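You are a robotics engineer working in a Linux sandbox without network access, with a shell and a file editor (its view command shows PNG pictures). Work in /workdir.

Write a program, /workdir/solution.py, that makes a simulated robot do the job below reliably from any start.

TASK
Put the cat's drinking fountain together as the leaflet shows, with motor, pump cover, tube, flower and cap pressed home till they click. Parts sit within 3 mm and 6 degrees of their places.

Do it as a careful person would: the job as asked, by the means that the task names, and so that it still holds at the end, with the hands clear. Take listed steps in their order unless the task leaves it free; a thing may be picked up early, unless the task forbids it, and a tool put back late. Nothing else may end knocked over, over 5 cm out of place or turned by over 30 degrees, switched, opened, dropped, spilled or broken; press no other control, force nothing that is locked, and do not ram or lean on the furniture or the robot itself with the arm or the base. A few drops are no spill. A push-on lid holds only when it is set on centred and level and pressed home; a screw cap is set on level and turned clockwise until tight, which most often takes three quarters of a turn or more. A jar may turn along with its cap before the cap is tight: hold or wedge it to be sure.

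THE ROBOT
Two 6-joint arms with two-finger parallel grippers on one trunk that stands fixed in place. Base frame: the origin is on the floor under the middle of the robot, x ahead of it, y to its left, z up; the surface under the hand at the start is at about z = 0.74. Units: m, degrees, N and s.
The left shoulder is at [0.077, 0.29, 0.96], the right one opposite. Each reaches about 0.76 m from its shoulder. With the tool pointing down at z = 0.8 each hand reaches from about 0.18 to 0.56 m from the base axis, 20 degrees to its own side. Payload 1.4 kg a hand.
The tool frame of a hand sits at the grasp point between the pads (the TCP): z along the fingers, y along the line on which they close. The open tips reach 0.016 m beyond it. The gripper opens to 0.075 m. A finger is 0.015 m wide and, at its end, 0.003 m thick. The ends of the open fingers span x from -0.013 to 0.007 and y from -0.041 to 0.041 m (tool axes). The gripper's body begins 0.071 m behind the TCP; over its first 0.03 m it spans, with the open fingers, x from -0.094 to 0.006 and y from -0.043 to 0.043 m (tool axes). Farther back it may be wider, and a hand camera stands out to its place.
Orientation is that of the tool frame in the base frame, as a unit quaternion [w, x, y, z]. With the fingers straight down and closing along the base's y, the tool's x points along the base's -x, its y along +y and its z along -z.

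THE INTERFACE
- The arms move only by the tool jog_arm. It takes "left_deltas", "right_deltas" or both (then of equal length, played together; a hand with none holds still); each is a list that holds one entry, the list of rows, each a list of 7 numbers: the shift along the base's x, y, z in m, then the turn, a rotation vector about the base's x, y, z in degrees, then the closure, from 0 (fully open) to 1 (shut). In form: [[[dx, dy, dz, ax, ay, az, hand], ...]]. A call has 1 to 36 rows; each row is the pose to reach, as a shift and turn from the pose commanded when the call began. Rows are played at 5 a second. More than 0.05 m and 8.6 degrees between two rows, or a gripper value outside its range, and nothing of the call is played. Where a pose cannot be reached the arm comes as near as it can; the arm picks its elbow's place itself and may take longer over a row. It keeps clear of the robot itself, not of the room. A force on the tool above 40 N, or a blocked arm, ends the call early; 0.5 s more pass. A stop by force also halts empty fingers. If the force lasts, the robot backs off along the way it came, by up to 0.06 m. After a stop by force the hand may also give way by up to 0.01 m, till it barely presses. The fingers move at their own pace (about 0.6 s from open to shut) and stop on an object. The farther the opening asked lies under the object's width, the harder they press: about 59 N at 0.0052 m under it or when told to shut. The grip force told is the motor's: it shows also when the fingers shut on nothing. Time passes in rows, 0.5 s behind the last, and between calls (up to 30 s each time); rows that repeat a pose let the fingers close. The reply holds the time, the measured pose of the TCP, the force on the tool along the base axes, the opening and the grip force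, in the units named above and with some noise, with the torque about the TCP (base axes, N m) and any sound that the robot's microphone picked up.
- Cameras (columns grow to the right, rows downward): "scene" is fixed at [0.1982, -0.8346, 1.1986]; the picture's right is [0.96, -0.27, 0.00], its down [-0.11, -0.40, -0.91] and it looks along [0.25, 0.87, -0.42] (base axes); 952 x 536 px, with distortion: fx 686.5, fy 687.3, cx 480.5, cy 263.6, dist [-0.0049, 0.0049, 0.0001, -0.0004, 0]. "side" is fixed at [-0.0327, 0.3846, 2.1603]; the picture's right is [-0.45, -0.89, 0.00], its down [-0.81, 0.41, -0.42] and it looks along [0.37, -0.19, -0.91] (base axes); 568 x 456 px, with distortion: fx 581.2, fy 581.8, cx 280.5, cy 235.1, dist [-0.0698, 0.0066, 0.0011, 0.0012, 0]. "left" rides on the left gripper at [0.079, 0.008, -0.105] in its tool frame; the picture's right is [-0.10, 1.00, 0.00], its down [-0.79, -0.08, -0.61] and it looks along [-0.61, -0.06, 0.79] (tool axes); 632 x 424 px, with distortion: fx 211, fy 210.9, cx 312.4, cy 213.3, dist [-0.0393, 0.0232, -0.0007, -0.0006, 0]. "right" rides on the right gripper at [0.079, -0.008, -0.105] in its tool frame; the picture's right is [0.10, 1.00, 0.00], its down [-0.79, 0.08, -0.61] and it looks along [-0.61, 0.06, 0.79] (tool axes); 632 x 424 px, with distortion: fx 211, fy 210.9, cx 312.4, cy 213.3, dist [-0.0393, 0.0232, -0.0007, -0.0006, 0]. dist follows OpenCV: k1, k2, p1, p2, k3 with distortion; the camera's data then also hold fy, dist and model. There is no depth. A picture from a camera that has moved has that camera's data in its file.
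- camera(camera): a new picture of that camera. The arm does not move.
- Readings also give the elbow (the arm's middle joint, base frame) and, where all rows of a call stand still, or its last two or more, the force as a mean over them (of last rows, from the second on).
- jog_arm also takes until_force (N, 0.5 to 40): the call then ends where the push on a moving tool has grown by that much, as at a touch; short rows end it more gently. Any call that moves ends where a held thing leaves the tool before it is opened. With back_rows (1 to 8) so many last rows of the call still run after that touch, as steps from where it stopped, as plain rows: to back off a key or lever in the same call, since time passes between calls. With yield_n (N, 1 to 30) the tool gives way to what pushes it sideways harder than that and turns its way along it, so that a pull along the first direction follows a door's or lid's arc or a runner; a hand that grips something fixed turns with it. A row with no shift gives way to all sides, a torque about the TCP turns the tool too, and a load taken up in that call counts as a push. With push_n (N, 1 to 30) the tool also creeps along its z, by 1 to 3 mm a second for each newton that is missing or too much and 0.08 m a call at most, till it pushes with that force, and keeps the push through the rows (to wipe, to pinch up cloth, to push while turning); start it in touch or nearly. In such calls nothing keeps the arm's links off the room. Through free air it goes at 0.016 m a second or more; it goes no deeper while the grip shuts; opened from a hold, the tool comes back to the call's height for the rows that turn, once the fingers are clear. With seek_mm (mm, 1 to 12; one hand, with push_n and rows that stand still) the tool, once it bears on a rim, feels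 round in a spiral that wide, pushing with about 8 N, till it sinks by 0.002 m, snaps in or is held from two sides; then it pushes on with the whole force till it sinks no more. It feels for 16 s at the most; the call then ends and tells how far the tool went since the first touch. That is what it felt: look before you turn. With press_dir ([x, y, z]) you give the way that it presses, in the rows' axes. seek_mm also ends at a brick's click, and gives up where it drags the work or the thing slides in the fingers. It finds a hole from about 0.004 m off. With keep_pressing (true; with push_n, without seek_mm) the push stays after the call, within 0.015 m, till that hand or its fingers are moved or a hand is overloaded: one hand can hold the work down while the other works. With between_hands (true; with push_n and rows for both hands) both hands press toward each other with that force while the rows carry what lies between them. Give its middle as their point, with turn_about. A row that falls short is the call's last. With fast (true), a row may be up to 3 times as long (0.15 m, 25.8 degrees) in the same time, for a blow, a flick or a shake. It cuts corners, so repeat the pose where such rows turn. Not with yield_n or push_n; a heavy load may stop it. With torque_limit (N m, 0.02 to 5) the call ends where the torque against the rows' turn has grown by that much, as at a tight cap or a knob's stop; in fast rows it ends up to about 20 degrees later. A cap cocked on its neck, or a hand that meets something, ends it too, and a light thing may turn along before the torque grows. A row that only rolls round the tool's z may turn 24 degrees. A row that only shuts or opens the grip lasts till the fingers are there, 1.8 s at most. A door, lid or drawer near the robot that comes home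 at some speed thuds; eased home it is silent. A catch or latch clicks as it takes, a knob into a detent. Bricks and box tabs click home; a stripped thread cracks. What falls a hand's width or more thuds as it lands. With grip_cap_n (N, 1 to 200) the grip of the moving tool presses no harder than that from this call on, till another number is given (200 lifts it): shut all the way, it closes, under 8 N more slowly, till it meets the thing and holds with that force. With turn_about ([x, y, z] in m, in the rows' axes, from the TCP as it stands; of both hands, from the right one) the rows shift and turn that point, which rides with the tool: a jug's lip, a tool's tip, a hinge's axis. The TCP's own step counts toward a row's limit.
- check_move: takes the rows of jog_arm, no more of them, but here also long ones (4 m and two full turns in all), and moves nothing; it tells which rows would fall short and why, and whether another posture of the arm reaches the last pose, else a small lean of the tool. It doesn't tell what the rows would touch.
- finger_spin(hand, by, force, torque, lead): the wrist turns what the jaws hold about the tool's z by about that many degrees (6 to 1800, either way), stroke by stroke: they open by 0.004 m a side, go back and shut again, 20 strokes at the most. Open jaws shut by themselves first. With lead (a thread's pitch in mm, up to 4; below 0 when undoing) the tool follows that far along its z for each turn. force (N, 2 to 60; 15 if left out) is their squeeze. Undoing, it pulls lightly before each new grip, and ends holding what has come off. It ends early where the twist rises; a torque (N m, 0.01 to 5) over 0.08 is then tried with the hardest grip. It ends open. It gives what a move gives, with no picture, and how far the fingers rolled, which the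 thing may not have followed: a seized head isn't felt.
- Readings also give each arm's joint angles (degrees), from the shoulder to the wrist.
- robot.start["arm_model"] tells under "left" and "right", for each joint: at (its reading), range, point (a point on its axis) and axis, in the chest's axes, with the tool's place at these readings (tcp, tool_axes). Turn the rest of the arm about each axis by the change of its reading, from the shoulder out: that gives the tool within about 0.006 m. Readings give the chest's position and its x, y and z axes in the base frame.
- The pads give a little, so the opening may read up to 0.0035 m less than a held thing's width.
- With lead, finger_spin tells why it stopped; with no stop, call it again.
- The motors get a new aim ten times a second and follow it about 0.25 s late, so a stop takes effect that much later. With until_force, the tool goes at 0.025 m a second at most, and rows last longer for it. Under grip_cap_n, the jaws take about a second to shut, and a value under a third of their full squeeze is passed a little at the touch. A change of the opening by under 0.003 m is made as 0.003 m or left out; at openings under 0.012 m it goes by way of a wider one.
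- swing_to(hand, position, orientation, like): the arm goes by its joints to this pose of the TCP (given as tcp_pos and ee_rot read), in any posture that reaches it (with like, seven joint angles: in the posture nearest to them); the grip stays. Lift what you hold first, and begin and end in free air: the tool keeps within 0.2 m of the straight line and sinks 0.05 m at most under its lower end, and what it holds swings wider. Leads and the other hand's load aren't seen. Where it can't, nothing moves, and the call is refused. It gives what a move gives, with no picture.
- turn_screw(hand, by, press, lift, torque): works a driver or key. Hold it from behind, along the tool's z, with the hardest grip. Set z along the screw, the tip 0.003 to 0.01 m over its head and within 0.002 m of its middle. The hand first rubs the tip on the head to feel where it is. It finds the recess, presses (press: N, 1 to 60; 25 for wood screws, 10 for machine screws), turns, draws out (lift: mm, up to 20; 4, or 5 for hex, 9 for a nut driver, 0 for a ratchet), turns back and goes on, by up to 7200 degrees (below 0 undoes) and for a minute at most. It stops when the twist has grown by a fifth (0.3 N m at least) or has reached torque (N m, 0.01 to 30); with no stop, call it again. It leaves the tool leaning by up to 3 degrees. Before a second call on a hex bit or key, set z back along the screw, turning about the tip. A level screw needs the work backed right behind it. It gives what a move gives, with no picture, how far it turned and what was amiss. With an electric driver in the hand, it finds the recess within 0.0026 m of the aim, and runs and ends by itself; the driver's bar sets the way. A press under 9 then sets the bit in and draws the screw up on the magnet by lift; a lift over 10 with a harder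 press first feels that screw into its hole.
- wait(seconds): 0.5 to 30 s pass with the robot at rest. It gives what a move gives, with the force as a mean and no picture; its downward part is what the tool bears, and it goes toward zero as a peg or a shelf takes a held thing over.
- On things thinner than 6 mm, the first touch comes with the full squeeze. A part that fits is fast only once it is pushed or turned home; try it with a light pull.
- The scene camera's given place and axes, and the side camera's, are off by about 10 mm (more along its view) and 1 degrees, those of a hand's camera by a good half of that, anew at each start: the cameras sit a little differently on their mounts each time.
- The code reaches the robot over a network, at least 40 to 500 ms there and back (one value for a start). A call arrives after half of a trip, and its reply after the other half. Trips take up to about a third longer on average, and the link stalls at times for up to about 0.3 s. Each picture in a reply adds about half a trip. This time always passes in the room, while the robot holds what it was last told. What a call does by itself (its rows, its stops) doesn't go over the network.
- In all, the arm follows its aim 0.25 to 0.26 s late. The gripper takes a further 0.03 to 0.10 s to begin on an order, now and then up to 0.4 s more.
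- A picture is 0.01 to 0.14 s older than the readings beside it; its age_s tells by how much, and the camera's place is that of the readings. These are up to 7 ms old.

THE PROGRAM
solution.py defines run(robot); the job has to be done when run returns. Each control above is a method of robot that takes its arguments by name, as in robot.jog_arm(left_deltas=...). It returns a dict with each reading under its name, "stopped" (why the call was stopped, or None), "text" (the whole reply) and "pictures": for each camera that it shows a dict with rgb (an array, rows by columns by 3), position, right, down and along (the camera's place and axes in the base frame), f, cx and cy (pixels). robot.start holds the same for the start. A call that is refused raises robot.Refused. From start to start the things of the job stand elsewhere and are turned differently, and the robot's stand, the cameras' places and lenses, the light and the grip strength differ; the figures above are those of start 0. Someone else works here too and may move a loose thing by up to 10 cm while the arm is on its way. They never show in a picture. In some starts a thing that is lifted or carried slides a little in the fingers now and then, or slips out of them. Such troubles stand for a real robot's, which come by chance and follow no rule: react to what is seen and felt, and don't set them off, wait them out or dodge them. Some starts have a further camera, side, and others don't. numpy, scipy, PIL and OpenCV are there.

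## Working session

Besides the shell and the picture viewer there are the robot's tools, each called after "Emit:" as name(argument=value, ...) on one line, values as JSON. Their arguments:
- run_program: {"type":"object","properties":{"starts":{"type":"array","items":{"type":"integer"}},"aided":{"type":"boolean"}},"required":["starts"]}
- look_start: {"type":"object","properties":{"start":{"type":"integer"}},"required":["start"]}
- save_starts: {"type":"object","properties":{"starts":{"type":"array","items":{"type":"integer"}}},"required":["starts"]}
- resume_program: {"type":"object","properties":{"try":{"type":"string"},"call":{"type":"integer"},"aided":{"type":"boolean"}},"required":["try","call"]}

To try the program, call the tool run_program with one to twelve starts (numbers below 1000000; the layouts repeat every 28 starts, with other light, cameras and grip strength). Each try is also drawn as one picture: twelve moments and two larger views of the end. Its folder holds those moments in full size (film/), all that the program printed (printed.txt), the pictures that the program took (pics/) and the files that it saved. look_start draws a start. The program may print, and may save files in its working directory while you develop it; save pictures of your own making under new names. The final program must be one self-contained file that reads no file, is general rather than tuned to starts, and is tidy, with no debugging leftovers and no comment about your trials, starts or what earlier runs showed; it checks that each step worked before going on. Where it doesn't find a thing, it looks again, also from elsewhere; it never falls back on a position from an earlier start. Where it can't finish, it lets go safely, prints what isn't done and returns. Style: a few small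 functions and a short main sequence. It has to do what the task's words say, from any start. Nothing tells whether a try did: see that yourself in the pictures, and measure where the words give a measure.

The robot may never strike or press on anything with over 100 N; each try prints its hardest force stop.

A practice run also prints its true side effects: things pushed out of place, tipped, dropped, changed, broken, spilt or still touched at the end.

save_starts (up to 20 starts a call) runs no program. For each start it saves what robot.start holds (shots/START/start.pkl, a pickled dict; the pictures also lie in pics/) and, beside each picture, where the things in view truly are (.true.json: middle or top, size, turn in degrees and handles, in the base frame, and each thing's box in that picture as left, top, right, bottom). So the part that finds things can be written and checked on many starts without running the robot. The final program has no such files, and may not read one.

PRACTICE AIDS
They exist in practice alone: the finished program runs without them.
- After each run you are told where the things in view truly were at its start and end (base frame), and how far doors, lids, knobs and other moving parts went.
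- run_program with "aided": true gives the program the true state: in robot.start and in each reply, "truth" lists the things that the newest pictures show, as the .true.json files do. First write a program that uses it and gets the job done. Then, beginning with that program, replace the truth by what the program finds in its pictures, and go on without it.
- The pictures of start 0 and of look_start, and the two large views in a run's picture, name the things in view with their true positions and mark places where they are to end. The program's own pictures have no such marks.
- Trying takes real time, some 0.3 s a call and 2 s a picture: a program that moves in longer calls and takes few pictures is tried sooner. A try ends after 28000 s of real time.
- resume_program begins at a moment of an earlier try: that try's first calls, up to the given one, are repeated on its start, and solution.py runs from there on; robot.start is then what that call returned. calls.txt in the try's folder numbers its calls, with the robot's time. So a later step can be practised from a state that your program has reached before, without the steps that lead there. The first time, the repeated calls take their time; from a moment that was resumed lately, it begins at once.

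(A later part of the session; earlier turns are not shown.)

```bash
cd /workdir; cat src/e_arm* src/f_survey* src/g_clear* 
```

```text
# ---------------------------------------------------------------- the arms

UPPER_ARM, FOREARM, ELBOW_BEND, WRIST, HAND = 264.0, 252.2, 13.77, 74.0, (44.0, 0.0, 166.3)
JOINT_RANGES = np.array([(-145, 170), (-85, 115), (ELBOW_BEND + 13, 172), (-85, 85), (5, 175), (-115, 115)])
WIDEST = 75.0
PAD, TIP = 11.0, 16.0       # how far beyond the TCP the fingers take a part, and where they end
WRIST_GIVE = 5.7            # degrees for each newton metre
# How far an arm's readings may be off: each joint's (degrees), then the place of its base (mm).
ARM_DOUBT = np.array([.5, .6, 1.5, 2, 1.5, 2.5, 12, 4, 5])


def pose_in(reply, hand):
    pose = shift(*1000 * np.array(reply[hand + '_tcp_pos']))
    pose[:3, :3] = Rotation.from_quat(np.roll(reply[hand + '_ee_rot'], -1)).as_matrix()
    return pose


class Arm:
    """One arm. Its poses are true ones: what the pictures show of its readings' error is allowed for."""

    def __init__(self, robot, hand):
        self.robot, self.hand, self.side = robot, hand, 1 if hand == 'left' else -1
        self.base = np.array([60.0, 300 * self.side, 960])
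        self.reply, self.opening, self.post = robot.start, WIDEST, None
        self.error, self.error_spread = np.zeros(9), np.diag(ARM_DOUBT ** 2)
        self.upward = self.reading[2, :3]   # which way was up, in the tool's axes, when a picture last placed it
        self.mount, self.mount_share = None, -1
        self.lag = np.zeros(3)              # how far the tool has fallen behind its commands since it last moved freely
        self.bracing = np.zeros(6)          # how far the joints are told to go on, against a push
        self.clicks = 0                     # how many parts were heard to click home, less those that popped out again
        self.held = self.grip = None        # the thing in its fingers, and that thing's pose in the tool's frame

    def joints(self, poses):
        wrist = apply(poses, -np.array([HAND]))[..., 0, :] - self.base
        swing = angle_of(wrist[..., 1], wrist[..., 0])
        rest = turn('z', -swing) @ poses
        pitch = angle_of(rest[..., 0, 2], rest[..., 2, 2]) % 360
        rest = turn('y', -pitch) @ rest
        out = norm(wrist[..., :2], axis=-1) - 20 - WRIST * np.sin(np.radians(pitch))
        up = wrist[..., 2] - WRIST * np.cos(np.radians(pitch))
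        bend = np.arccos(np.clip((out ** 2 + up ** 2 - UPPER_ARM ** 2 - FOREARM ** 2) / (2 * UPPER_ARM * FOREARM), -1, 1))
        shoulder = angle_of(out, up) - angle_of(FOREARM * np.sin(bend), UPPER_ARM + FOREARM * np.cos(bend))
        elbow = np.degrees(bend) + ELBOW_BEND
        return np.stack([-self.side * swing, shoulder, elbow, pitch - shoulder - elbow,
                         90 - self.side * angle_of(-rest[..., 1, 2], rest[..., 2, 2]),
                         -self.side * angle_of(-rest[..., 0, 1], rest[..., 0, 0])], -1)

    def tool_at(self, joints):
        swing, shoulder, elbow, pitch, sway, roll = np.moveaxis(joints, -1, 0)
        return (shift(*self.base) @ turn('z', -self.side * swing) @ shift(x=20) @ turn('y', shoulder) @ shift(z=UPPER_ARM)
                @ turn('y', elbow - ELBOW_BEND) @ shift(z=FOREARM) @ turn('y', pitch + ELBOW_BEND) @ shift(z=WRIST)
                @ turn('x', self.side * (90 - sway)) @ turn('z', -self.side * roll) @ shift(*HAND))

    def truly(self, reading, error=None):
        return self.pose_for(self.joints(reading), error)

    def pose_for(self, joints, error=None):
        """The tool's true pose at these joint readings."""
        error = self.error if error is None else error
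        return shifted(self.tool_at(joints + error[:6]), error[6:])

    def joints_for(self, poses):
        """The joint readings at which the tool truly has these poses."""
        return self.joints(shifted(poses, -self.error[6:])) - self.error[:6]

    def elbow(self, poses):
        """The least that the elbow may be bent by: when it is nearly straight, the readings go far wrong."""
        read, ideal = self.joints_for(poses)[..., 2], self.joints(poses)[..., 2]
        return np.minimum(read, ideal) - .3 * abs(read - ideal)

    def leeway(self, poses):
        """How many degrees the joints stay from their limits."""
        joints = self.joints_for(poses)
        joints[..., 2] = self.elbow(poses)
        return np.minimum(joints - JOINT_RANGES[:, 0], JOINT_RANGES[:, 1] - joints).min(-1)

    def distance(self, points):
        return norm((points - self.base - self.error[6:])[..., :2], axis=-1)

    def heading(self, point):
        return angle_of(point[1] - self.base[1], point[0] - self.base[0])

    def within_reach(self, poses):
        """The poses, drawn in where they are too far out, and with no joint past its end."""
        inward = unit((self.base - poses[..., :3, 3]) * [1, 1, 0])
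        options = np.array([shifted(poses, by * inward) for by in range(0, 120, 3)])
        first = (self.elbow(options) > JOINT_RANGES[2, 0]).argmax(0)
        return self.pose_for(np.clip(self.joints_for(shifted(poses, 3 * first[..., None] * inward)), *JOINT_RANGES.T))

    def error_effect(self, reading):
        """How each of the nine errors shifts and turns the tool."""
        tool = self.truly(reading)
        return np.transpose([step_between(tool, self.truly(reading, self.error + .01 * way)) / .01 for way in np.eye(9)])

    def doubt(self, reading):
        """How far the tool may be from where it is taken to be, along and about its own axes."""
        effect = np.kron(np.eye(2), reading[:3, :3].T) @ self.error_effect(reading)
        tipped = max(np.degrees(norm(reading[2, :3] - self.upward)) - 20, 0)
        return np.sqrt(np.diag(effect @ self.error_spread @ effect.T)) + np.repeat([1.3 + .06 * tipped, .2 + .016 * tipped], 3)

    def learn(self, reading, seen):
        """Takes in that a picture showed the tool at one pose while it read another."""
        effect, self.upward = self.error_effect(reading), reading[2, :3]
        self.error_spread += np.diag([.03] * 3 + [.08] * 3 + [.7] * 3) ** 2
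        noise = np.diag([1, 1, 1, .3, .3, .3]) ** 2
        gain = self.error_spread @ effect.T @ inv(effect @ self.error_spread @ effect.T + noise)
        self.error = self.error + gain @ step_between(self.truly(reading), seen)
        self.error[6:] += step_between(self.truly(reading), seen)[:3]
        self.error_spread -= gain @ effect @ self.error_spread

    @property
    def reading(self):
        return pose_in(self.reply, self.hand)

    @property
    def tool(self):
        return self.truly(self.reading)

    @property
    def width(self):
        return 1000 * self.reply[self.hand + '_width']

    @property
    def push(self):
        """With how many newtons the tool presses down."""
        return self.reply.get(self.hand + '_mean force', self.reply[self.hand + '_ft_force'])[2]

    @property
    def holds(self):
        return self.held is not None and self.width > 3

    def listen(self, reply):
        heard = ' '.join(re.findall('heard:.*', reply['text']))
        self.clicks += len(re.findall('snap|click', heard)) - heard.count('pop')
        return reply

    def view(self):
        picture = self.listen(self.robot.camera(camera=self.hand))['pictures'][self.hand]
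        if self.mount_share < .9 and self.opening == WIDEST:
            self.mount, self.mount_share = max((self.mount, self.mount_share), true_mount(picture, self.reading, self.width),
                                               key=lambda entry: entry[1])
        view = View(picture, self.tool, self.mount)
        view.blank_out(self.tool, self.width)
        view.arm, view.reading = self, self.reading
        return view

    def move(self, poses, pace=30.0, rest=2, **options):
        """Moves through the poses with at most pace mm a row, and rests there."""
        rows = [self.reading]
        for pose in poses:
            start, step = rows[-1], step_between(rows[-1], self.tool_at(self.joints_for(pose)))
            count = int(max(norm(step[:3]) / pace, norm(step[3:]) / 7)) + 1
            rows += [stepped(start, step * k / count) for k in range(1, count + 1)]
        rows += rows[-1:] * rest
        for first in range(0, len(rows) - 1, 36):
            deltas = [[*(step_between(rows[first], row) / [1000, 1000, 1000, 1, 1, 1]).tolist(), 1 - self.opening / WIDEST]
                      for row in rows[first + 1:first + 37]]
            try:
                self.reply = self.listen(self.robot.jog_arm(**{self.hand + '_deltas': [deltas]}, **options))
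            except self.robot.Refused as refusal:
                raise Trouble(f'a move of the {self.hand} arm was refused') from refusal
            if self.reply['stopped'] or 'meet the other arm' in self.reply['text']:
                self.lag, self.bracing = np.zeros(3), np.zeros(6)
                raise Trouble(f'the {self.hand} arm was stopped')
        self.lag = self.lag + (rows[-1] - self.reading)[:3, 3]

    def nudge(self, step, pace=10.0):
        self.move([stepped(self.tool, np.r_[step, 0, 0, 0][:6])], pace)

    def bear(self, down, push):
        """Goes down by a step, with the soft wrist braced against a push: it would give way, and shove sideways."""
        joints, before = self.joints_for(self.tool), self.bracing
        levers = np.degrees(((self.pose_for(joints + np.eye(6)) - self.tool) @ shift(z=TIP))[:, 2, 3]) / 1000
        self.bracing = -WRIST_GIVE * max(push, 0) * levers * [0, 0, 0, 1, 1, 0]
        self.move([raised(self.pose_for(joints + self.bracing - before), -down)], 3)

    def relax(self):
        """Stops pushing sideways."""
        if norm(self.lag[:2]) > 4:
            self.nudge(-self.lag * [1, 1, 0])

    def rise(self, by):
        self.move([self.within_reach(raised(self.tool, by))], 8)

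    def off(self, pose):
        """How far the tool is from a pose; height and turns count less."""
        return norm(step_between(self.tool, pose) * [1, 1, .4, .4, .4, .4])

    def steer(self, pose, within=1.5):
        """Goes to a pose in free air, and makes up for how far the soft joints fall short."""
        for _ in range(5):
            if self.off(pose) < within:
                return
            self.nudge(step_between(self.tool, pose) * [1, 1, 1, .8, .8, .8])
            if self.push > 14 or norm(self.lag[:2]) > 8:
                self.relax()
                raise Blocked(f'the {self.hand} hand met something')
        if self.off(pose) > within + 3:
            raise Trouble(f'the {self.hand} hand does not get there')

    def set_fingers(self, opening, **options):
        self.opening = float(np.clip(opening, 0, WIDEST))
        self.move([], rest=6, **options)

# ---------------------------------------------------------------- surveying the table

def spot_of(sighting, error):
    """Where a sighted thing's middle lies in the plane, if the arm's readings have this error."""
    thing, view = sighting.thing, sighting.view
    tool = view.arm.truly(view.reading, error)
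    eye, middle = apply(tool @ inv(view.tool), np.array([view.eye, thing.middle]))
    height = Thing(thing.kind, resting(thing.kind, thing.tilt)).middle[2]
    return (eye + (middle - eye) * (height - eye[2]) / (middle[2] - eye[2]))[:2]


def agree(one, other, within):
    axis = 2 if one.lying else 0
    turned_alike = one.pose[:3, axis] @ other.pose[:3, axis] > .9 or not (one.lying or one.kind is BASIN)
    return one.kind is other.kind and one.tilt == other.tilt and turned_alike and norm(one.middle - other.middle) < within


def choose(found, wanted, within=14, taken=(), least=.1):
    """The wanted kinds' most likely things, each as its best sightings from the different views."""
    groups = []
    for seed in found:
        alike = sorted((other for other in found if agree(seed.thing, other.thing, within)), key=lambda other: other.quality)
        groups.append(sorted({other.view: other for other in alike}.values(), key=lambda other: -other.quality))
    wanted, taken, chosen = list(wanted), list(taken), []
    for group in sorted(groups, key=lambda group: -sum(sighting.quality ** 2 for sighting in group)):
        thing = group[0].thing
        if thing.kind in wanted and apart(thing, taken) and sum(sighting.quality ** 2 for sighting in group) > least:
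            wanted.remove(thing.kind)
            taken.append(thing)
            chosen.append(group)
    return chosen


def calibrate(arms, views):
    """Finds the arms' errors roughly, as those that put each part in one place from all views."""
    marks = (SLEEVE, FLOAT, CARTRIDGE, CAP, FLOWER, MOTOR, COVER, HOLDER, DISH)
    found = [sighting for view in views for sighting in sightings(view, marks)]
    groups = choose([sighting for sighting in found if sighting.quality > .3], marks, within=70)

    def misfit(values):
        errors = dict(zip(arms, values.reshape(2, 9) * ARM_DOUBT))
        spots = [np.array([spot_of(sighting, errors[sighting.view.arm]) for sighting in group]) for group in groups]
        drift = [step_between(view.reading, view.arm.truly(view.reading, errors[view.arm]))[:3] for view in views]
        return np.concatenate([(spot - spot.mean(0)).ravel() / 2.5 for spot in spots] + [values, np.ravel(drift) / 12])

    values = least_squares(misfit, np.zeros(18), loss='soft_l1', max_nfev=12).x
    for arm, error in zip(arms, values.reshape(2, 9) * ARM_DOUBT):
        arm.error, arm.error_spread = error, np.diag(ARM_DOUBT / 3) ** 2


def at_rest(thing, spot):
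    """The pose in which a thing comes to rest on the table at this spot."""
    axis = thing.pose[:3, 2 if thing.lying else 0]
    return shift(*spot) @ turn('z', angle_of(axis[1], axis[0])) @ resting(thing.kind, thing.tilt)


def settled(sighting):
    return at_rest(sighting.thing, spot_of(sighting, sighting.view.arm.error))


# ---------------------------------------------------------------- keeping clear

FINE = CELL / 2
BENCH = 172, 430, 892      # how far forward, sideways and up the robot keeps its hands off its own stand
FINGER_BACK = np.r_[FINGER_INNER, [(-60, 2, -34), (-80, 2, -46), (-96, 2, -54)]]


def along_line(corners, spacing):
    corners = np.array(corners, float)
    return np.concatenate([np.linspace(a, b, int(norm(b - a) / spacing) + 1, endpoint=False)
                           for a, b in zip(corners, corners[1:])] + [corners[-1:]])


@cache
def hand_points(opening):
    """Points all over the gripper, its camera and the camera's line of sight (tool axes)."""
    finger = np.concatenate([along_line(line, 9) for line in (FINGER_OUTER, FINGER_BACK, FINGER_BACK + [0, 4, 0],
                                                              [(6, 0, 10), (6, 0, -66)])])
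    palm = lattice(np.linspace(-94, 6, 7), np.linspace(-46, 46, 6), [-66])
    wrist = np.r_[lattice([-78, -10], [-30, 30], [-110, -160, -200, -240]), lattice([-140, -110], [-35, 0, 35], [-135, -195])]
    camera = unit(lattice([-1, 0, 1], [-1, 0, 1], [0, 1])) * [22, 30, 22] + [88, 0, -120]
    lines = [along_line([(-10, 0, -113), (70, 0, -113)], 12), along_line([(16, 0, -35), (79, 0, -105)], 9)]
    return np.concatenate(both_fingers(finger, opening) + [palm, wrist, camera] + lines)


@cache
def skin_points(kind, spacing):
    """Points all over a part's outside."""
    pieces = []
    for solid in kind.solids:
        across, up = (np.linspace(low, high, int((high - low) / spacing) + 2)
                      for low, high in ((-solid.outer, solid.outer), (solid.low, solid.high)))
        points = lattice(across, across, up)
        out = spread(solid._replace(x=0, y=0), points)
        points[:, :2] *= (np.clip(out, solid.inner, solid.outer) / (out + 1e-9))[:, None]
        skin = (out > solid.outer - spacing) | (out >= solid.inner - spacing) & np.isin(points[:, 2], up[[0, -1]])
        pieces.append(points[skin] + [solid.x, solid.y, 0])
    return np.concatenate(pieces)


def cells_of(points):
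    index = np.floor((points[..., :2] - GRID[0, 0, :2]) / FINE + 1).astype(int)
    return np.clip(index[..., 0], 0, 2 * len(GRID) - 1), np.clip(index[..., 1], 0, 2 * len(GRID[0]) - 1)


def disc(radius):
    return cv2.getStructuringElement(cv2.MORPH_ELLIPSE, (2 * round(radius / FINE) + 1,) * 2)


def height_map(things):
    heights = np.zeros((2 * len(GRID), 2 * len(GRID[0])), np.float32)
    for thing in things:
        points = apply(thing.pose, skin_points(thing.kind, 1.4))
        np.maximum.at(heights, cells_of(points), np.float32(points[:, 2] - TABLE))
    return heights


def table_map(views, things):
    """Where the table is: the bare wood that the views show, and the things that stand on it."""
    wood = np.max([bare_wood(view, shades(view)) for view in views], 0)
    wood = np.kron(cv2.blur(wood, (3, 3)), np.ones((2, 2))) > .6
    table = cv2.morphologyEx(np.uint8(wood | (cv2.dilate(height_map(things), disc(8)) > 0)), cv2.MORPH_CLOSE, disc(22))
    patches, _ = ndimage.label(ndimage.binary_fill_holes(cv2.morphologyEx(table, cv2.MORPH_OPEN, disc(14))))
    return patches == np.bincount(patches[patches > 0], minlength=2).argmax()


def room_map(table):
    """The heights of what may stand round the table: all behind and beside it is taken for a wall."""
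    before = np.cumsum(table[::-1], 0)[::-1] > 0
    return np.float32(np.clip(8 * (FINE * ndimage.distance_transform_edt(~before) - 6), 0, 600))


def over_bench(points, margin):
    """How far points have to rise to be clear of the robot's stand."""
    near = (points[..., 0] < BENCH[0] + margin) & (abs(points[..., 1]) < BENCH[1] + margin)
    return near * (BENCH[2] + margin - points[..., 2])


class Ground:
    """The heights over the table of what a hand has to keep clear of."""

    def __init__(self, things, room):
        heights, self.room, self.near_room = height_map(things), room, cv2.dilate(room, disc(30))
        self.grown = cache(lambda margin: cv2.dilate(heights, disc(margin)))

    def crowding(self, points):
        """A cost for each set of points: the higher, the nearer they come to something."""
        cells, above = cells_of(points), points[..., 2] - TABLE
        limits = ((self.grown(2), 1, 25), (self.grown(6), 2, 1), (self.grown(12), 3, .3), (self.room, -9, 2))
        cost = sum(weight * np.sqrt((heights[cells] + spare > above).sum(-1)) for heights, spare, weight in limits)
        return np.where(over_bench(points, 0).max(-1) > 0, np.inf, cost)

    def closeness(self, points):
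        """A cost for each set of points that comes within a finger's width of something."""
        return 7 * np.sqrt((self.grown(16)[cells_of(points)] + TABLE > points[..., 2]).sum(-1))

    def intrusion(self, points):
        """How deep each set of points comes into what may stand round the table, or near it."""
        return (self.near_room[cells_of(points)] + TABLE - points[..., 2]).max(-1).clip(0)

    def lift(self, points):
        """How far each set of points has to rise to pass well over everything."""
        needed = np.maximum(self.grown(24)[cells_of(points)] + 20, 55)
        return np.maximum(needed + TABLE - points[..., 2], over_bench(points, 5)).max(-1).clip(0)
```

```bash
cd /workdir; cat src/h_world* src/i_plan*
```

```text
# ---------------------------------------------------------------- what is known of the workplace

def overall(matches):
    count = sum(match.count for match in matches.values())
    return Match(count, sum(match.count * match.share for match in matches.values()) / max(count, 1))


class Workplace:
    """The arms, the table and the parts on it, kept up to date with each picture."""

    def __init__(self, robot):
        self.arms = [Arm(robot, 'left'), Arm(robot, 'right')]
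        self.fountain = []          # the basin, then the parts that sit in it
        self.loose = []
        self.lost = []              # things that are not where they were
        self.seen = []              # the things that the last picture showed where they are taken to be
        self.site = np.zeros(3)     # where the basin was last found to stand well
        self.full_presses = 0       # how often the newest part that clicks was pressed with the full force
        self.table = height_map([]) > 0
        self.room = height_map([])

    @property
    def things(self):
        return self.fountain + self.loose

    @property
    def basin(self):
        return self.fountain[0]

    @property
    def clicks_due(self):
        return sum(thing.kind.clicks for thing in self.fountain) - sum(arm.clicks for arm in self.arms)

    def other(self, arm):
        return self.arms[arm is self.arms[0]]

    def nearest(self, point):
        return min(self.arms, key=lambda arm: arm.distance(point))

    def ground(self, without=None):
        return Ground([thing for thing in self.things + self.lost if thing is not without], self.room)

    def look(self, arm, pushed=False):
        view = arm.view()
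        if arm.held:
            if arm.width < arm.held.kind.width - 6:
                raise Trouble(f'the {arm.held.kind.name} has slipped')
            self.match_held(view, pushed)
        if arm.held and self.other(arm).post == 'watching':
            view = self.watch(arm, view)
        else:
            self.match(view)
        if arm.held:
            arm.held.pose = arm.tool @ arm.grip
        return view

    def match_held(self, view, pushed):
        """Finds how the held part lies in the fingers. A push may swivel it there; its distance hardly shows."""
        arm, thing = view.arm, view.arm.held
        frame, closing = view.tool @ shift(z=PAD), view.tool[:3, 1]
        axis = unit(np.cross(np.cross(closing, (view.tool @ arm.grip)[:3, 2]), closing))
        frame[:3, :3] = np.c_[np.cross(closing, axis), closing, axis]

        def fitted(swivel, doubt=(.5, 1.4, .7, 2, 2)):
            thing.pose = frame @ turn('y', swivel) @ inv(frame) @ view.tool @ arm.grip
            body = Body([thing], frame, (1 if thing.kind.square else .04, *doubt))
            return fit(view, [body], self.things)[thing].share, thing.pose

        share, pose = fitted(0)
        others = [fitted(swivel) for swivel in (-5, 5) if pushed or share < .55]
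        others += [fitted(0, (.5, 4, 1, 8, 4))] if share < .55 else []
        thing.pose = max([(max(share + (.08 if pushed else .2), .6), pose)] + others, key=lambda entry: entry[0])[1]
        arm.grip = inv(view.tool) @ thing.pose

    def watch(self, arm, own_view):
        """Finds a held part from the other hand, for it hides the fountain from its own."""
        thing, view, lift = arm.held, self.other(arm).view(), 4
        view.blank_out(arm.tool, arm.width)
        self.match(view)
        if thing.kind is DISH and thing.pose[2, 3] < TABLE + DISH.home + 14:
            # How far the tube stands out of the dish's collar tells the dish's height.
            tube = Thing(TUBE, shift(*thing.pose[:2, 3], TABLE + TUBE.home))
            if fit(own_view, [on_table(tube, .7, 4, 0, 0)], [tube, thing])[tube].share > .5:
                thing.pose, lift = raised(thing.pose, TABLE + TUBE.home - tube.pose[2, 3]), .1
        if fit(view, [on_table(thing, 4, lift, 1, 1.5)], self.things)[thing].share > .45 or lift < 1:
            arm.learn(arm.reading, thing.pose @ inv(arm.grip))
        return view

    def match(self, view):
        """Finds where the tool is among the things, and looks for those that are not in their places."""
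        held = [arm.held for arm in self.arms]
        groups = [self.fountain] + [[thing] for thing in self.loose if thing not in held and norm(thing.middle - view.eye) < 450]
        tool, poses, doubt = view.tool, [thing.pose for thing in self.things], view.arm.doubt(view.reading)
        doubt *= view.arm.post != 'watching'
        groups, missed, self.seen = [group for group in groups if group], [], []
        while groups:
            matches = fit(view, [on_table(group[0], 2.5, spin=1.5)._replace(things=group) for group in groups], self.things, doubt)
            matches = [overall({thing: matches[thing] for thing in group}) for group in groups]
            poor = [count > 0 and share < .45 for count, share in matches]
            if not any(poor):
                self.seen = [thing for group, match in zip(groups, matches) if match.count >= 12 for thing in group]
                view.arm.learn(view.reading, view.tool)
                break
            missed += [group for group, match, bad in zip(groups, matches, poor) if bad and match.count >= 20]
            groups = [group for group, bad in zip(groups, poor) if not bad]
            view.tool = tool
            for thing, pose in zip(self.things, poses):
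                thing.pose = pose
        for group in missed:
            if self.follow(view, group):
                self.seen += group
            else:
                group[0].misses += 1
                if group[0].misses > 3:
                    self.lose(group[0])
        for thing in self.seen:
            thing.misses = 0

    def follow(self, view, group):
        """Looks for a thing that may have been moved: a large one by its outline, a small one by its colour."""
        thing, poses = group[0], [member.pose for member in group]
        if thing.kind.square:
            for doubt in (10, 44):
                match = overall(fit(view, [on_table(thing, doubt, spin=3)._replace(things=group)], self.things))
                if match.count > 150 and match.share > .6:
                    return True
                for member, pose in zip(group, poses):
                    member.pose = pose
            return False
        found = [sighting for sighting in sightings(view, [thing.kind]) if sighting.quality > .45
                 and norm(sighting.thing.middle - thing.middle) < 130 and sighting.thing.tilt == thing.tilt]
        for best, *_ in choose(found, [thing.kind], taken=[other for other in self.things if other is not thing]):
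            thing.pose = settled(best)
        return thing.pose is not poses[0]

    def lose(self, thing):
        """Takes it that a thing is not where it was."""
        thing.misses = 4
        self.loose = [other for other in self.loose if other is not thing]
        self.lost = [other for other in self.lost if other is not thing] + [thing]

    def missing(self):
        kinds = [BASIN] + STEPS
        for thing in self.things:
            kinds.remove(thing.kind)
        return kinds

    def complete(self):
        return not self.missing() and self.basin.misses < 4

    def take_in(self, found, least=.1):
        """Adds the missing things that the sightings show."""
        for best, *_ in choose(found, self.missing(), taken=self.things, least=least):
            (self.fountain if best.thing.kind is BASIN else self.loose).append(Thing(best.thing.kind, settled(best)))


# ---------------------------------------------------------------- planning

HOP = 3.0       # the cost of setting a part down on the way and gripping it anew
TAKE, LEAVE = 16, 10    # how much wider than a part the fingers open to take it, and to leave it in its seat


def grasp_at(height, lean):
    """The tool's pose in a part's frame when it has this lean and its fingertips are at this height."""
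    tip = 5 * np.cos(np.radians(lean)) + 6 * abs(np.sin(np.radians(lean)))
    return shift(z=height + tip) @ pointing(0, lean) @ shift(z=-PAD)


def grasps_for(thing):
    """The tool's poses in a part's frame from which it can be taken. One that is upside down is taken from its foot."""
    kind = thing.kind
    leans = range(-120, 121, 5) if thing.lying else range(0 if kind.square else -50, 51, 5)
    if thing.upturned:
        return np.array([shift(z=kind.height) @ turn('x', 180) @ grasp_at(kind.under, lean) for lean in leans])
    return np.array([turn('z', spin) @ grasp_at(kind.grip, lean)
                     for lean in leans for spin in range(0, 90 if kind.square else 1, 15)])


def opening_for(kind, grasp):
    """How wide the fingers open round a part on the table. From its foot's side they pass its widest place."""
    return TAKE + (2 * kind.radius if grasp[2, 2] > .5 else kind.width)


def spins_for(kind):
    """The turns about its axis that leave a part as it is."""
    return turn('z', np.arange(0, 360, 90 if kind.square else 15))


def strain(arm, tools, ground, opening, rise, seat=False, most=25):
    """How awkward the tool's poses are to come down to from rise mm higher; endless where they cannot be had."""
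    cost = np.full(len(tools), np.inf)
    leeway = np.minimum(arm.leeway(tools), arm.leeway(raised(tools, rise)))
    fine = leeway > 0
    tools, hand = tools[fine], np.float32(hand_points(min(opening, WIDEST)))
    lean, wrist = angle_of(-tools[:, 2, 0], -tools[:, 2, 2]), arm.joints_for(tools)[:, 4:] - [90, 0]
    points, steep = apply(np.float32(tools), hand), (abs(lean - 10) > 32) & (not seat)
    cost[fine] = (ground.crowding(points) + steep * ground.closeness(points[:, hand[:, 2] < -45])
                  + ((lean - 8) / (14 if seat else 45)) ** 2 + ((wrist / [60, 140]) ** 2).sum(1)
                  + 2 * np.maximum(1 - leeway[fine] / 25, 0) ** 2)
    return np.where(cost < most, cost, np.inf)


def strain_at(arm, kind, places, grasps, ground, seat=False, most=25):
    """The same for each place, each grasp of a part there and each spin, if the fingers point down and close level."""
    holds = spins_for(kind) @ grasps[:, None]
    upward = np.einsum('pi,gsij->jpgs', places[:, 2, :3], holds[..., :3, 1:3])
    slant = np.where(places[:, 2, 2] > .6, .15, .55)[:, None, None]
    place, grasp, spin = fine = np.nonzero((abs(upward[0]) < slant) & (upward[1] < -.5))
    opening, rise = (LEAVE, max(kind.mouth + 12, 85) - kind.home) if seat else (TAKE, 20)
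    cost = np.full(upward.shape[1:], np.inf)
    tools = raised(places[place] @ holds[grasp, spin], kind.drop * seat)
    cost[fine] = strain(arm, tools, ground, kind.width + opening, rise, seat, most)
    return cost


def free_places(work, thing, ground, tilts, barred=False):
    """Poses in which a part can rest on the table with one of these tilts, clear of the edge and of all else."""
    kind = thing.kind
    free = (cv2.erode(np.uint8(work.table), disc(16)) > 0) & (ground.grown(12) == 0) & ~np.asarray(barred)
    spots = GRID[::7, ::7].reshape(-1, 3) * [1, 1, 0]
    spots = spots[free[cells_of(spots)] & (np.min([arm.distance(spots) for arm in work.arms], 0) < 580)]
    skin, found = skin_points(kind, 10), []
    for tilt in sorted(tilts):
        lying = 0 < tilt < 180
        for heading in range(0, 360, 30) if lying else range(0, 90 if kind.square else 1, 15):
            places = shifted(np.tile(turn('z', heading) @ resting(kind, tilt), (len(spots), 1, 1)), spots)
            places = places[free[cells_of(apply(places, skin))].all(-1)]
            places = places[np.argsort(norm(places[:, :3, 3] - (work.basin.middle + thing.middle) / 2, axis=1))]
            found.append(places[:120:4] if lying else places[:100 if kind.square else 200])
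    return np.concatenate(found)


def free_seats(work, kind):
    """The seats for a part that are still empty, in the basin's frame."""
    seats = [shift(x, y, kind.home) for x, y in kind.seats]
    taken = [(inv(work.basin.pose) @ thing.pose)[:3, 3] for thing in work.fountain if thing.kind is kind]
    return np.array([seat for seat in seats if all(norm(seat[:3, 3] - spot) > 10 for spot in taken)])


def stations(work, thing, ground, barred):
    """Poses on the table for a part that is to leave a barred area, or else to be turned nearer to upright.

    A hand low over the table turns by a right angle at most. So a part that is upside down is first laid
    on its side, and a part may be let go askew, to settle by itself.
    """
    if barred is not None:
        return free_places(work, thing, ground, {thing.tilt, 0}, barred)
    if thing.upturned:
        return raised(free_places(work, thing, ground, (76, 84) if thing.kind is FLOWER else (90, 102)), 8)
    return free_places(work, thing, ground, (0, thing.kind.steady))


Move = namedtuple('Move', 'arm grasp place is_seat')


def next_move(work, thing, barred=None):
    """The first move on the easiest way for a part to its seat or its next station.

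    The way may lead over places on the table where the part is gripped anew or by the other hand.
    """
    kind, ground, grasps = thing.kind, work.ground(thing), grasps_for(thing)

    def costs(places, seat=False):
        return np.stack([strain_at(arm, kind, places, grasps, ground, seat) for arm in work.arms], 1)

    here, tools = costs(thing.pose[None])[0], thing.pose @ spins_for(kind) @ grasps[:, None]
    for arm, tool in thing.failed:
        here[work.arms.index(arm)] += 4 * (np.einsum('gsij,ij->gs', tools[..., :3, :3], tool[:3, :3]) > 2.8)
    if to_seat := barred is None and (thing.tilt == 0 or kind is TUBE):
        goals = free_seats(work, kind)
        at_goals = costs(work.basin.pose @ goals, True).min(-1)
    else:
        goals = stations(work, thing, ground, barred)
        at_goals = costs(goals).min(-1)
        at_goals += at_goals.min((1, 2), keepdims=True, initial=np.inf) + 2.5 * (goals[:, 2:3, 2:3] < .999)
    onward = direct = at_goals.min(0, initial=np.inf)
    if (here.min(-1) + direct).min() >= here.min() + direct.min() + HOP:
        stops = free_places(work, thing, ground, {thing.tilt, 0} if to_seat else {thing.tilt})
        at_stops = costs(stops).min(-1)
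        for _ in range(2):
            via = at_stops + (at_stops + onward).min((1, 2), keepdims=True, initial=np.inf) + HOP
            onward = np.minimum(direct, via.min(0, initial=np.inf))
    total = here + onward[..., None]
    if np.isinf(total.min()):
        return None
    hand, grasp, spin = np.unravel_index(total.argmin(), total.shape)
    arrives = direct[hand, grasp] <= onward[hand, grasp]
    place = goals[at_goals[:, hand, grasp].argmin()] if arrives else stops[via[:, hand, grasp].argmin()]
    return Move(work.arms[hand], spins_for(kind)[spin] @ grasps[grasp], place, arrives and to_seat)


def spun_to_suit(work, arm, places, seat=False):
    """Which of the places suits the part as it lies in the fingers, and turned how."""
    kind = arm.held.kind
    cost = strain_at(arm, kind, places, inv(arm.grip)[None], work.ground(arm.held), seat, 120)[:, 0]
    if np.isinf(cost.min(initial=np.inf)):
        raise Trouble(f'the {kind.name} lies badly in the fingers')
    place, spin = np.unravel_index(cost.argmin(), cost.shape)
    return places[place] @ spins_for(kind)[spin]


def swept(thing, by, margin):
    """The part of the table that a thing passes over when it is shifted, with a margin."""
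    points = apply(thing.pose, skin_points(thing.kind, 10))
    area = outline_mask(height_map([]).shape, [np.c_[cells_of(np.r_[points, points + by])[::-1]]])
    return cv2.dilate(area, disc(margin)) > 0


def in_the_way(work, area):
    return [thing for thing in work.loose if area[cells_of(apply(thing.pose, skin_points(thing.kind, 10)))].any()]


def hindrance(work, basin):
    """How awkward a fountain in this place makes it to take the farthest parts, and to get at the seats by its wall."""
    ground = Ground([basin] + [Thing(kind, raised(basin.pose, kind.home)) for kind in (SLEEVE, TUBE)], work.room)
    far = [thing for thing in work.loose if work.nearest(thing.middle).distance(thing.middle) > 530 and not thing.lying]
    seated = [Thing(kind, basin.pose @ shift(*kind.seats[0], kind.home)) for kind in (CARTRIDGE, FLOAT)]
    return sum(min(60 if thing in seated else 15,
                   *(strain_at(arm, thing.kind, thing.pose[None], grasps_for(thing), ground, thing in seated).min()
                     for arm in work.arms)) for thing in far + seated)


def basin_shift(work):
    """The shift of the basin that brings it well within reach and disturbs the fewest parts."""
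    def effort(by):
        left, right = (arm.distance(work.basin.middle + by) for arm in work.arms)
        reach = (.12 * max(min(left, right) - 510, 0) + np.interp(left, (510, 545, 590), (0, 1.5, 7))
                 + np.interp(right, (530, 570, 610), (0, 1.5, 6)))
        if not by.any():
            return reach
        if not work.table[cells_of(apply(shifted(work.basin.pose, by), lattice([-88, 88], [-88, 88], [0])))].all():
            return np.inf
        aside = in_the_way(work, swept(work.basin, by, 14))
        return reach + 1.5 + norm(by) / 70 + sum(1 + 5 * thing.kind.square for thing in aside)

    shifts = lattice(np.arange(-150, 1, 10.0), np.arange(-120, 121, 20.0), [0])
    best, least = np.zeros(3), np.inf
    for cost, by in sorted(((effort(by), by) for by in shifts), key=lambda option: option[0]):
        if cost < least and (cost := cost + hindrance(work, Thing(BASIN, shifted(work.basin.pose, by)))) < least:
            best, least = by, cost
    return best


def wall_grasp(work, by):
    """The arm and the grasp of the basin's wall with which it is best shifted."""
    grasps = np.array([turn('z', wall) @ shift(along, side * 77.6) @ grasp_at(BASIN.grip, lean) for wall in range(0, 360, 90)
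                       for side in (-1, 1) for along in range(-45, 46, 15) for lean in range(0, 41, 5)])
    tools, ground = work.basin.pose @ grasps, work.ground(work.basin)
    cost = np.array([strain(arm, tools, ground, 30, 35) + strain(arm, shifted(tools, by), ground, 30, 35) for arm in work.arms])
    if np.isinf(cost.min()):
        raise Trouble('the basin is out of reach')
    hand, grasp = np.unravel_index(cost.argmin(), cost.shape)
    return work.arms[hand], grasps[grasp]


def dragging_grasp(work, arm, thing):
    """The pose of the shut fingers, in a far part's frame, from which they come down on its top or behind its rim."""
    top = apply(thing.pose, skin_points(thing.kind, 10))[:, 2].max()
    spot = shift(*thing.middle[:2], top + 6) @ turn('z', arm.heading(thing.middle))
    if thing.kind.square:
        spot = spot @ shift(-58 / abs((inv(thing.pose) @ spot)[:2, 0]).max())
    tools = np.array([spot @ pointing(0, lean) @ turn('z', roll) @ shift(z=-TIP) for lean in range(20, 66, 5) for roll in (-90, 90)])
    cost = strain(arm, tools, work.ground(thing), 0, 20)
    if np.isinf(cost.min()):
        work.lose(thing)
        raise Trouble(f'the {thing.kind.name} is out of reach')
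    return inv(thing.pose) @ tools[cost.argmin()]


def pressing_grasp(work, thing):
    """The arm, the tool's pose in a seated part's frame and the opening with which fingertips best press on it."""
    ground = work.ground(thing)
    for height, opening in thing.kind.faces:
        grasps = np.concatenate([spins_for(thing.kind) @ grasp_at(height + 2, lean) for lean in range(0, 46, 5)])
        cost = np.array([sum(strain(arm, thing.pose @ grasps, ground, opening + wider, 30, True) for wider in (0, 8))
                         for arm in work.arms])
        if np.isfinite(cost.min()):
            hand, grasp = np.unravel_index(cost.argmin(), cost.shape)
            return work.arms[hand], raised(grasps[grasp], 4), opening
    raise Trouble(f'the {thing.kind.name} is out of reach')
```

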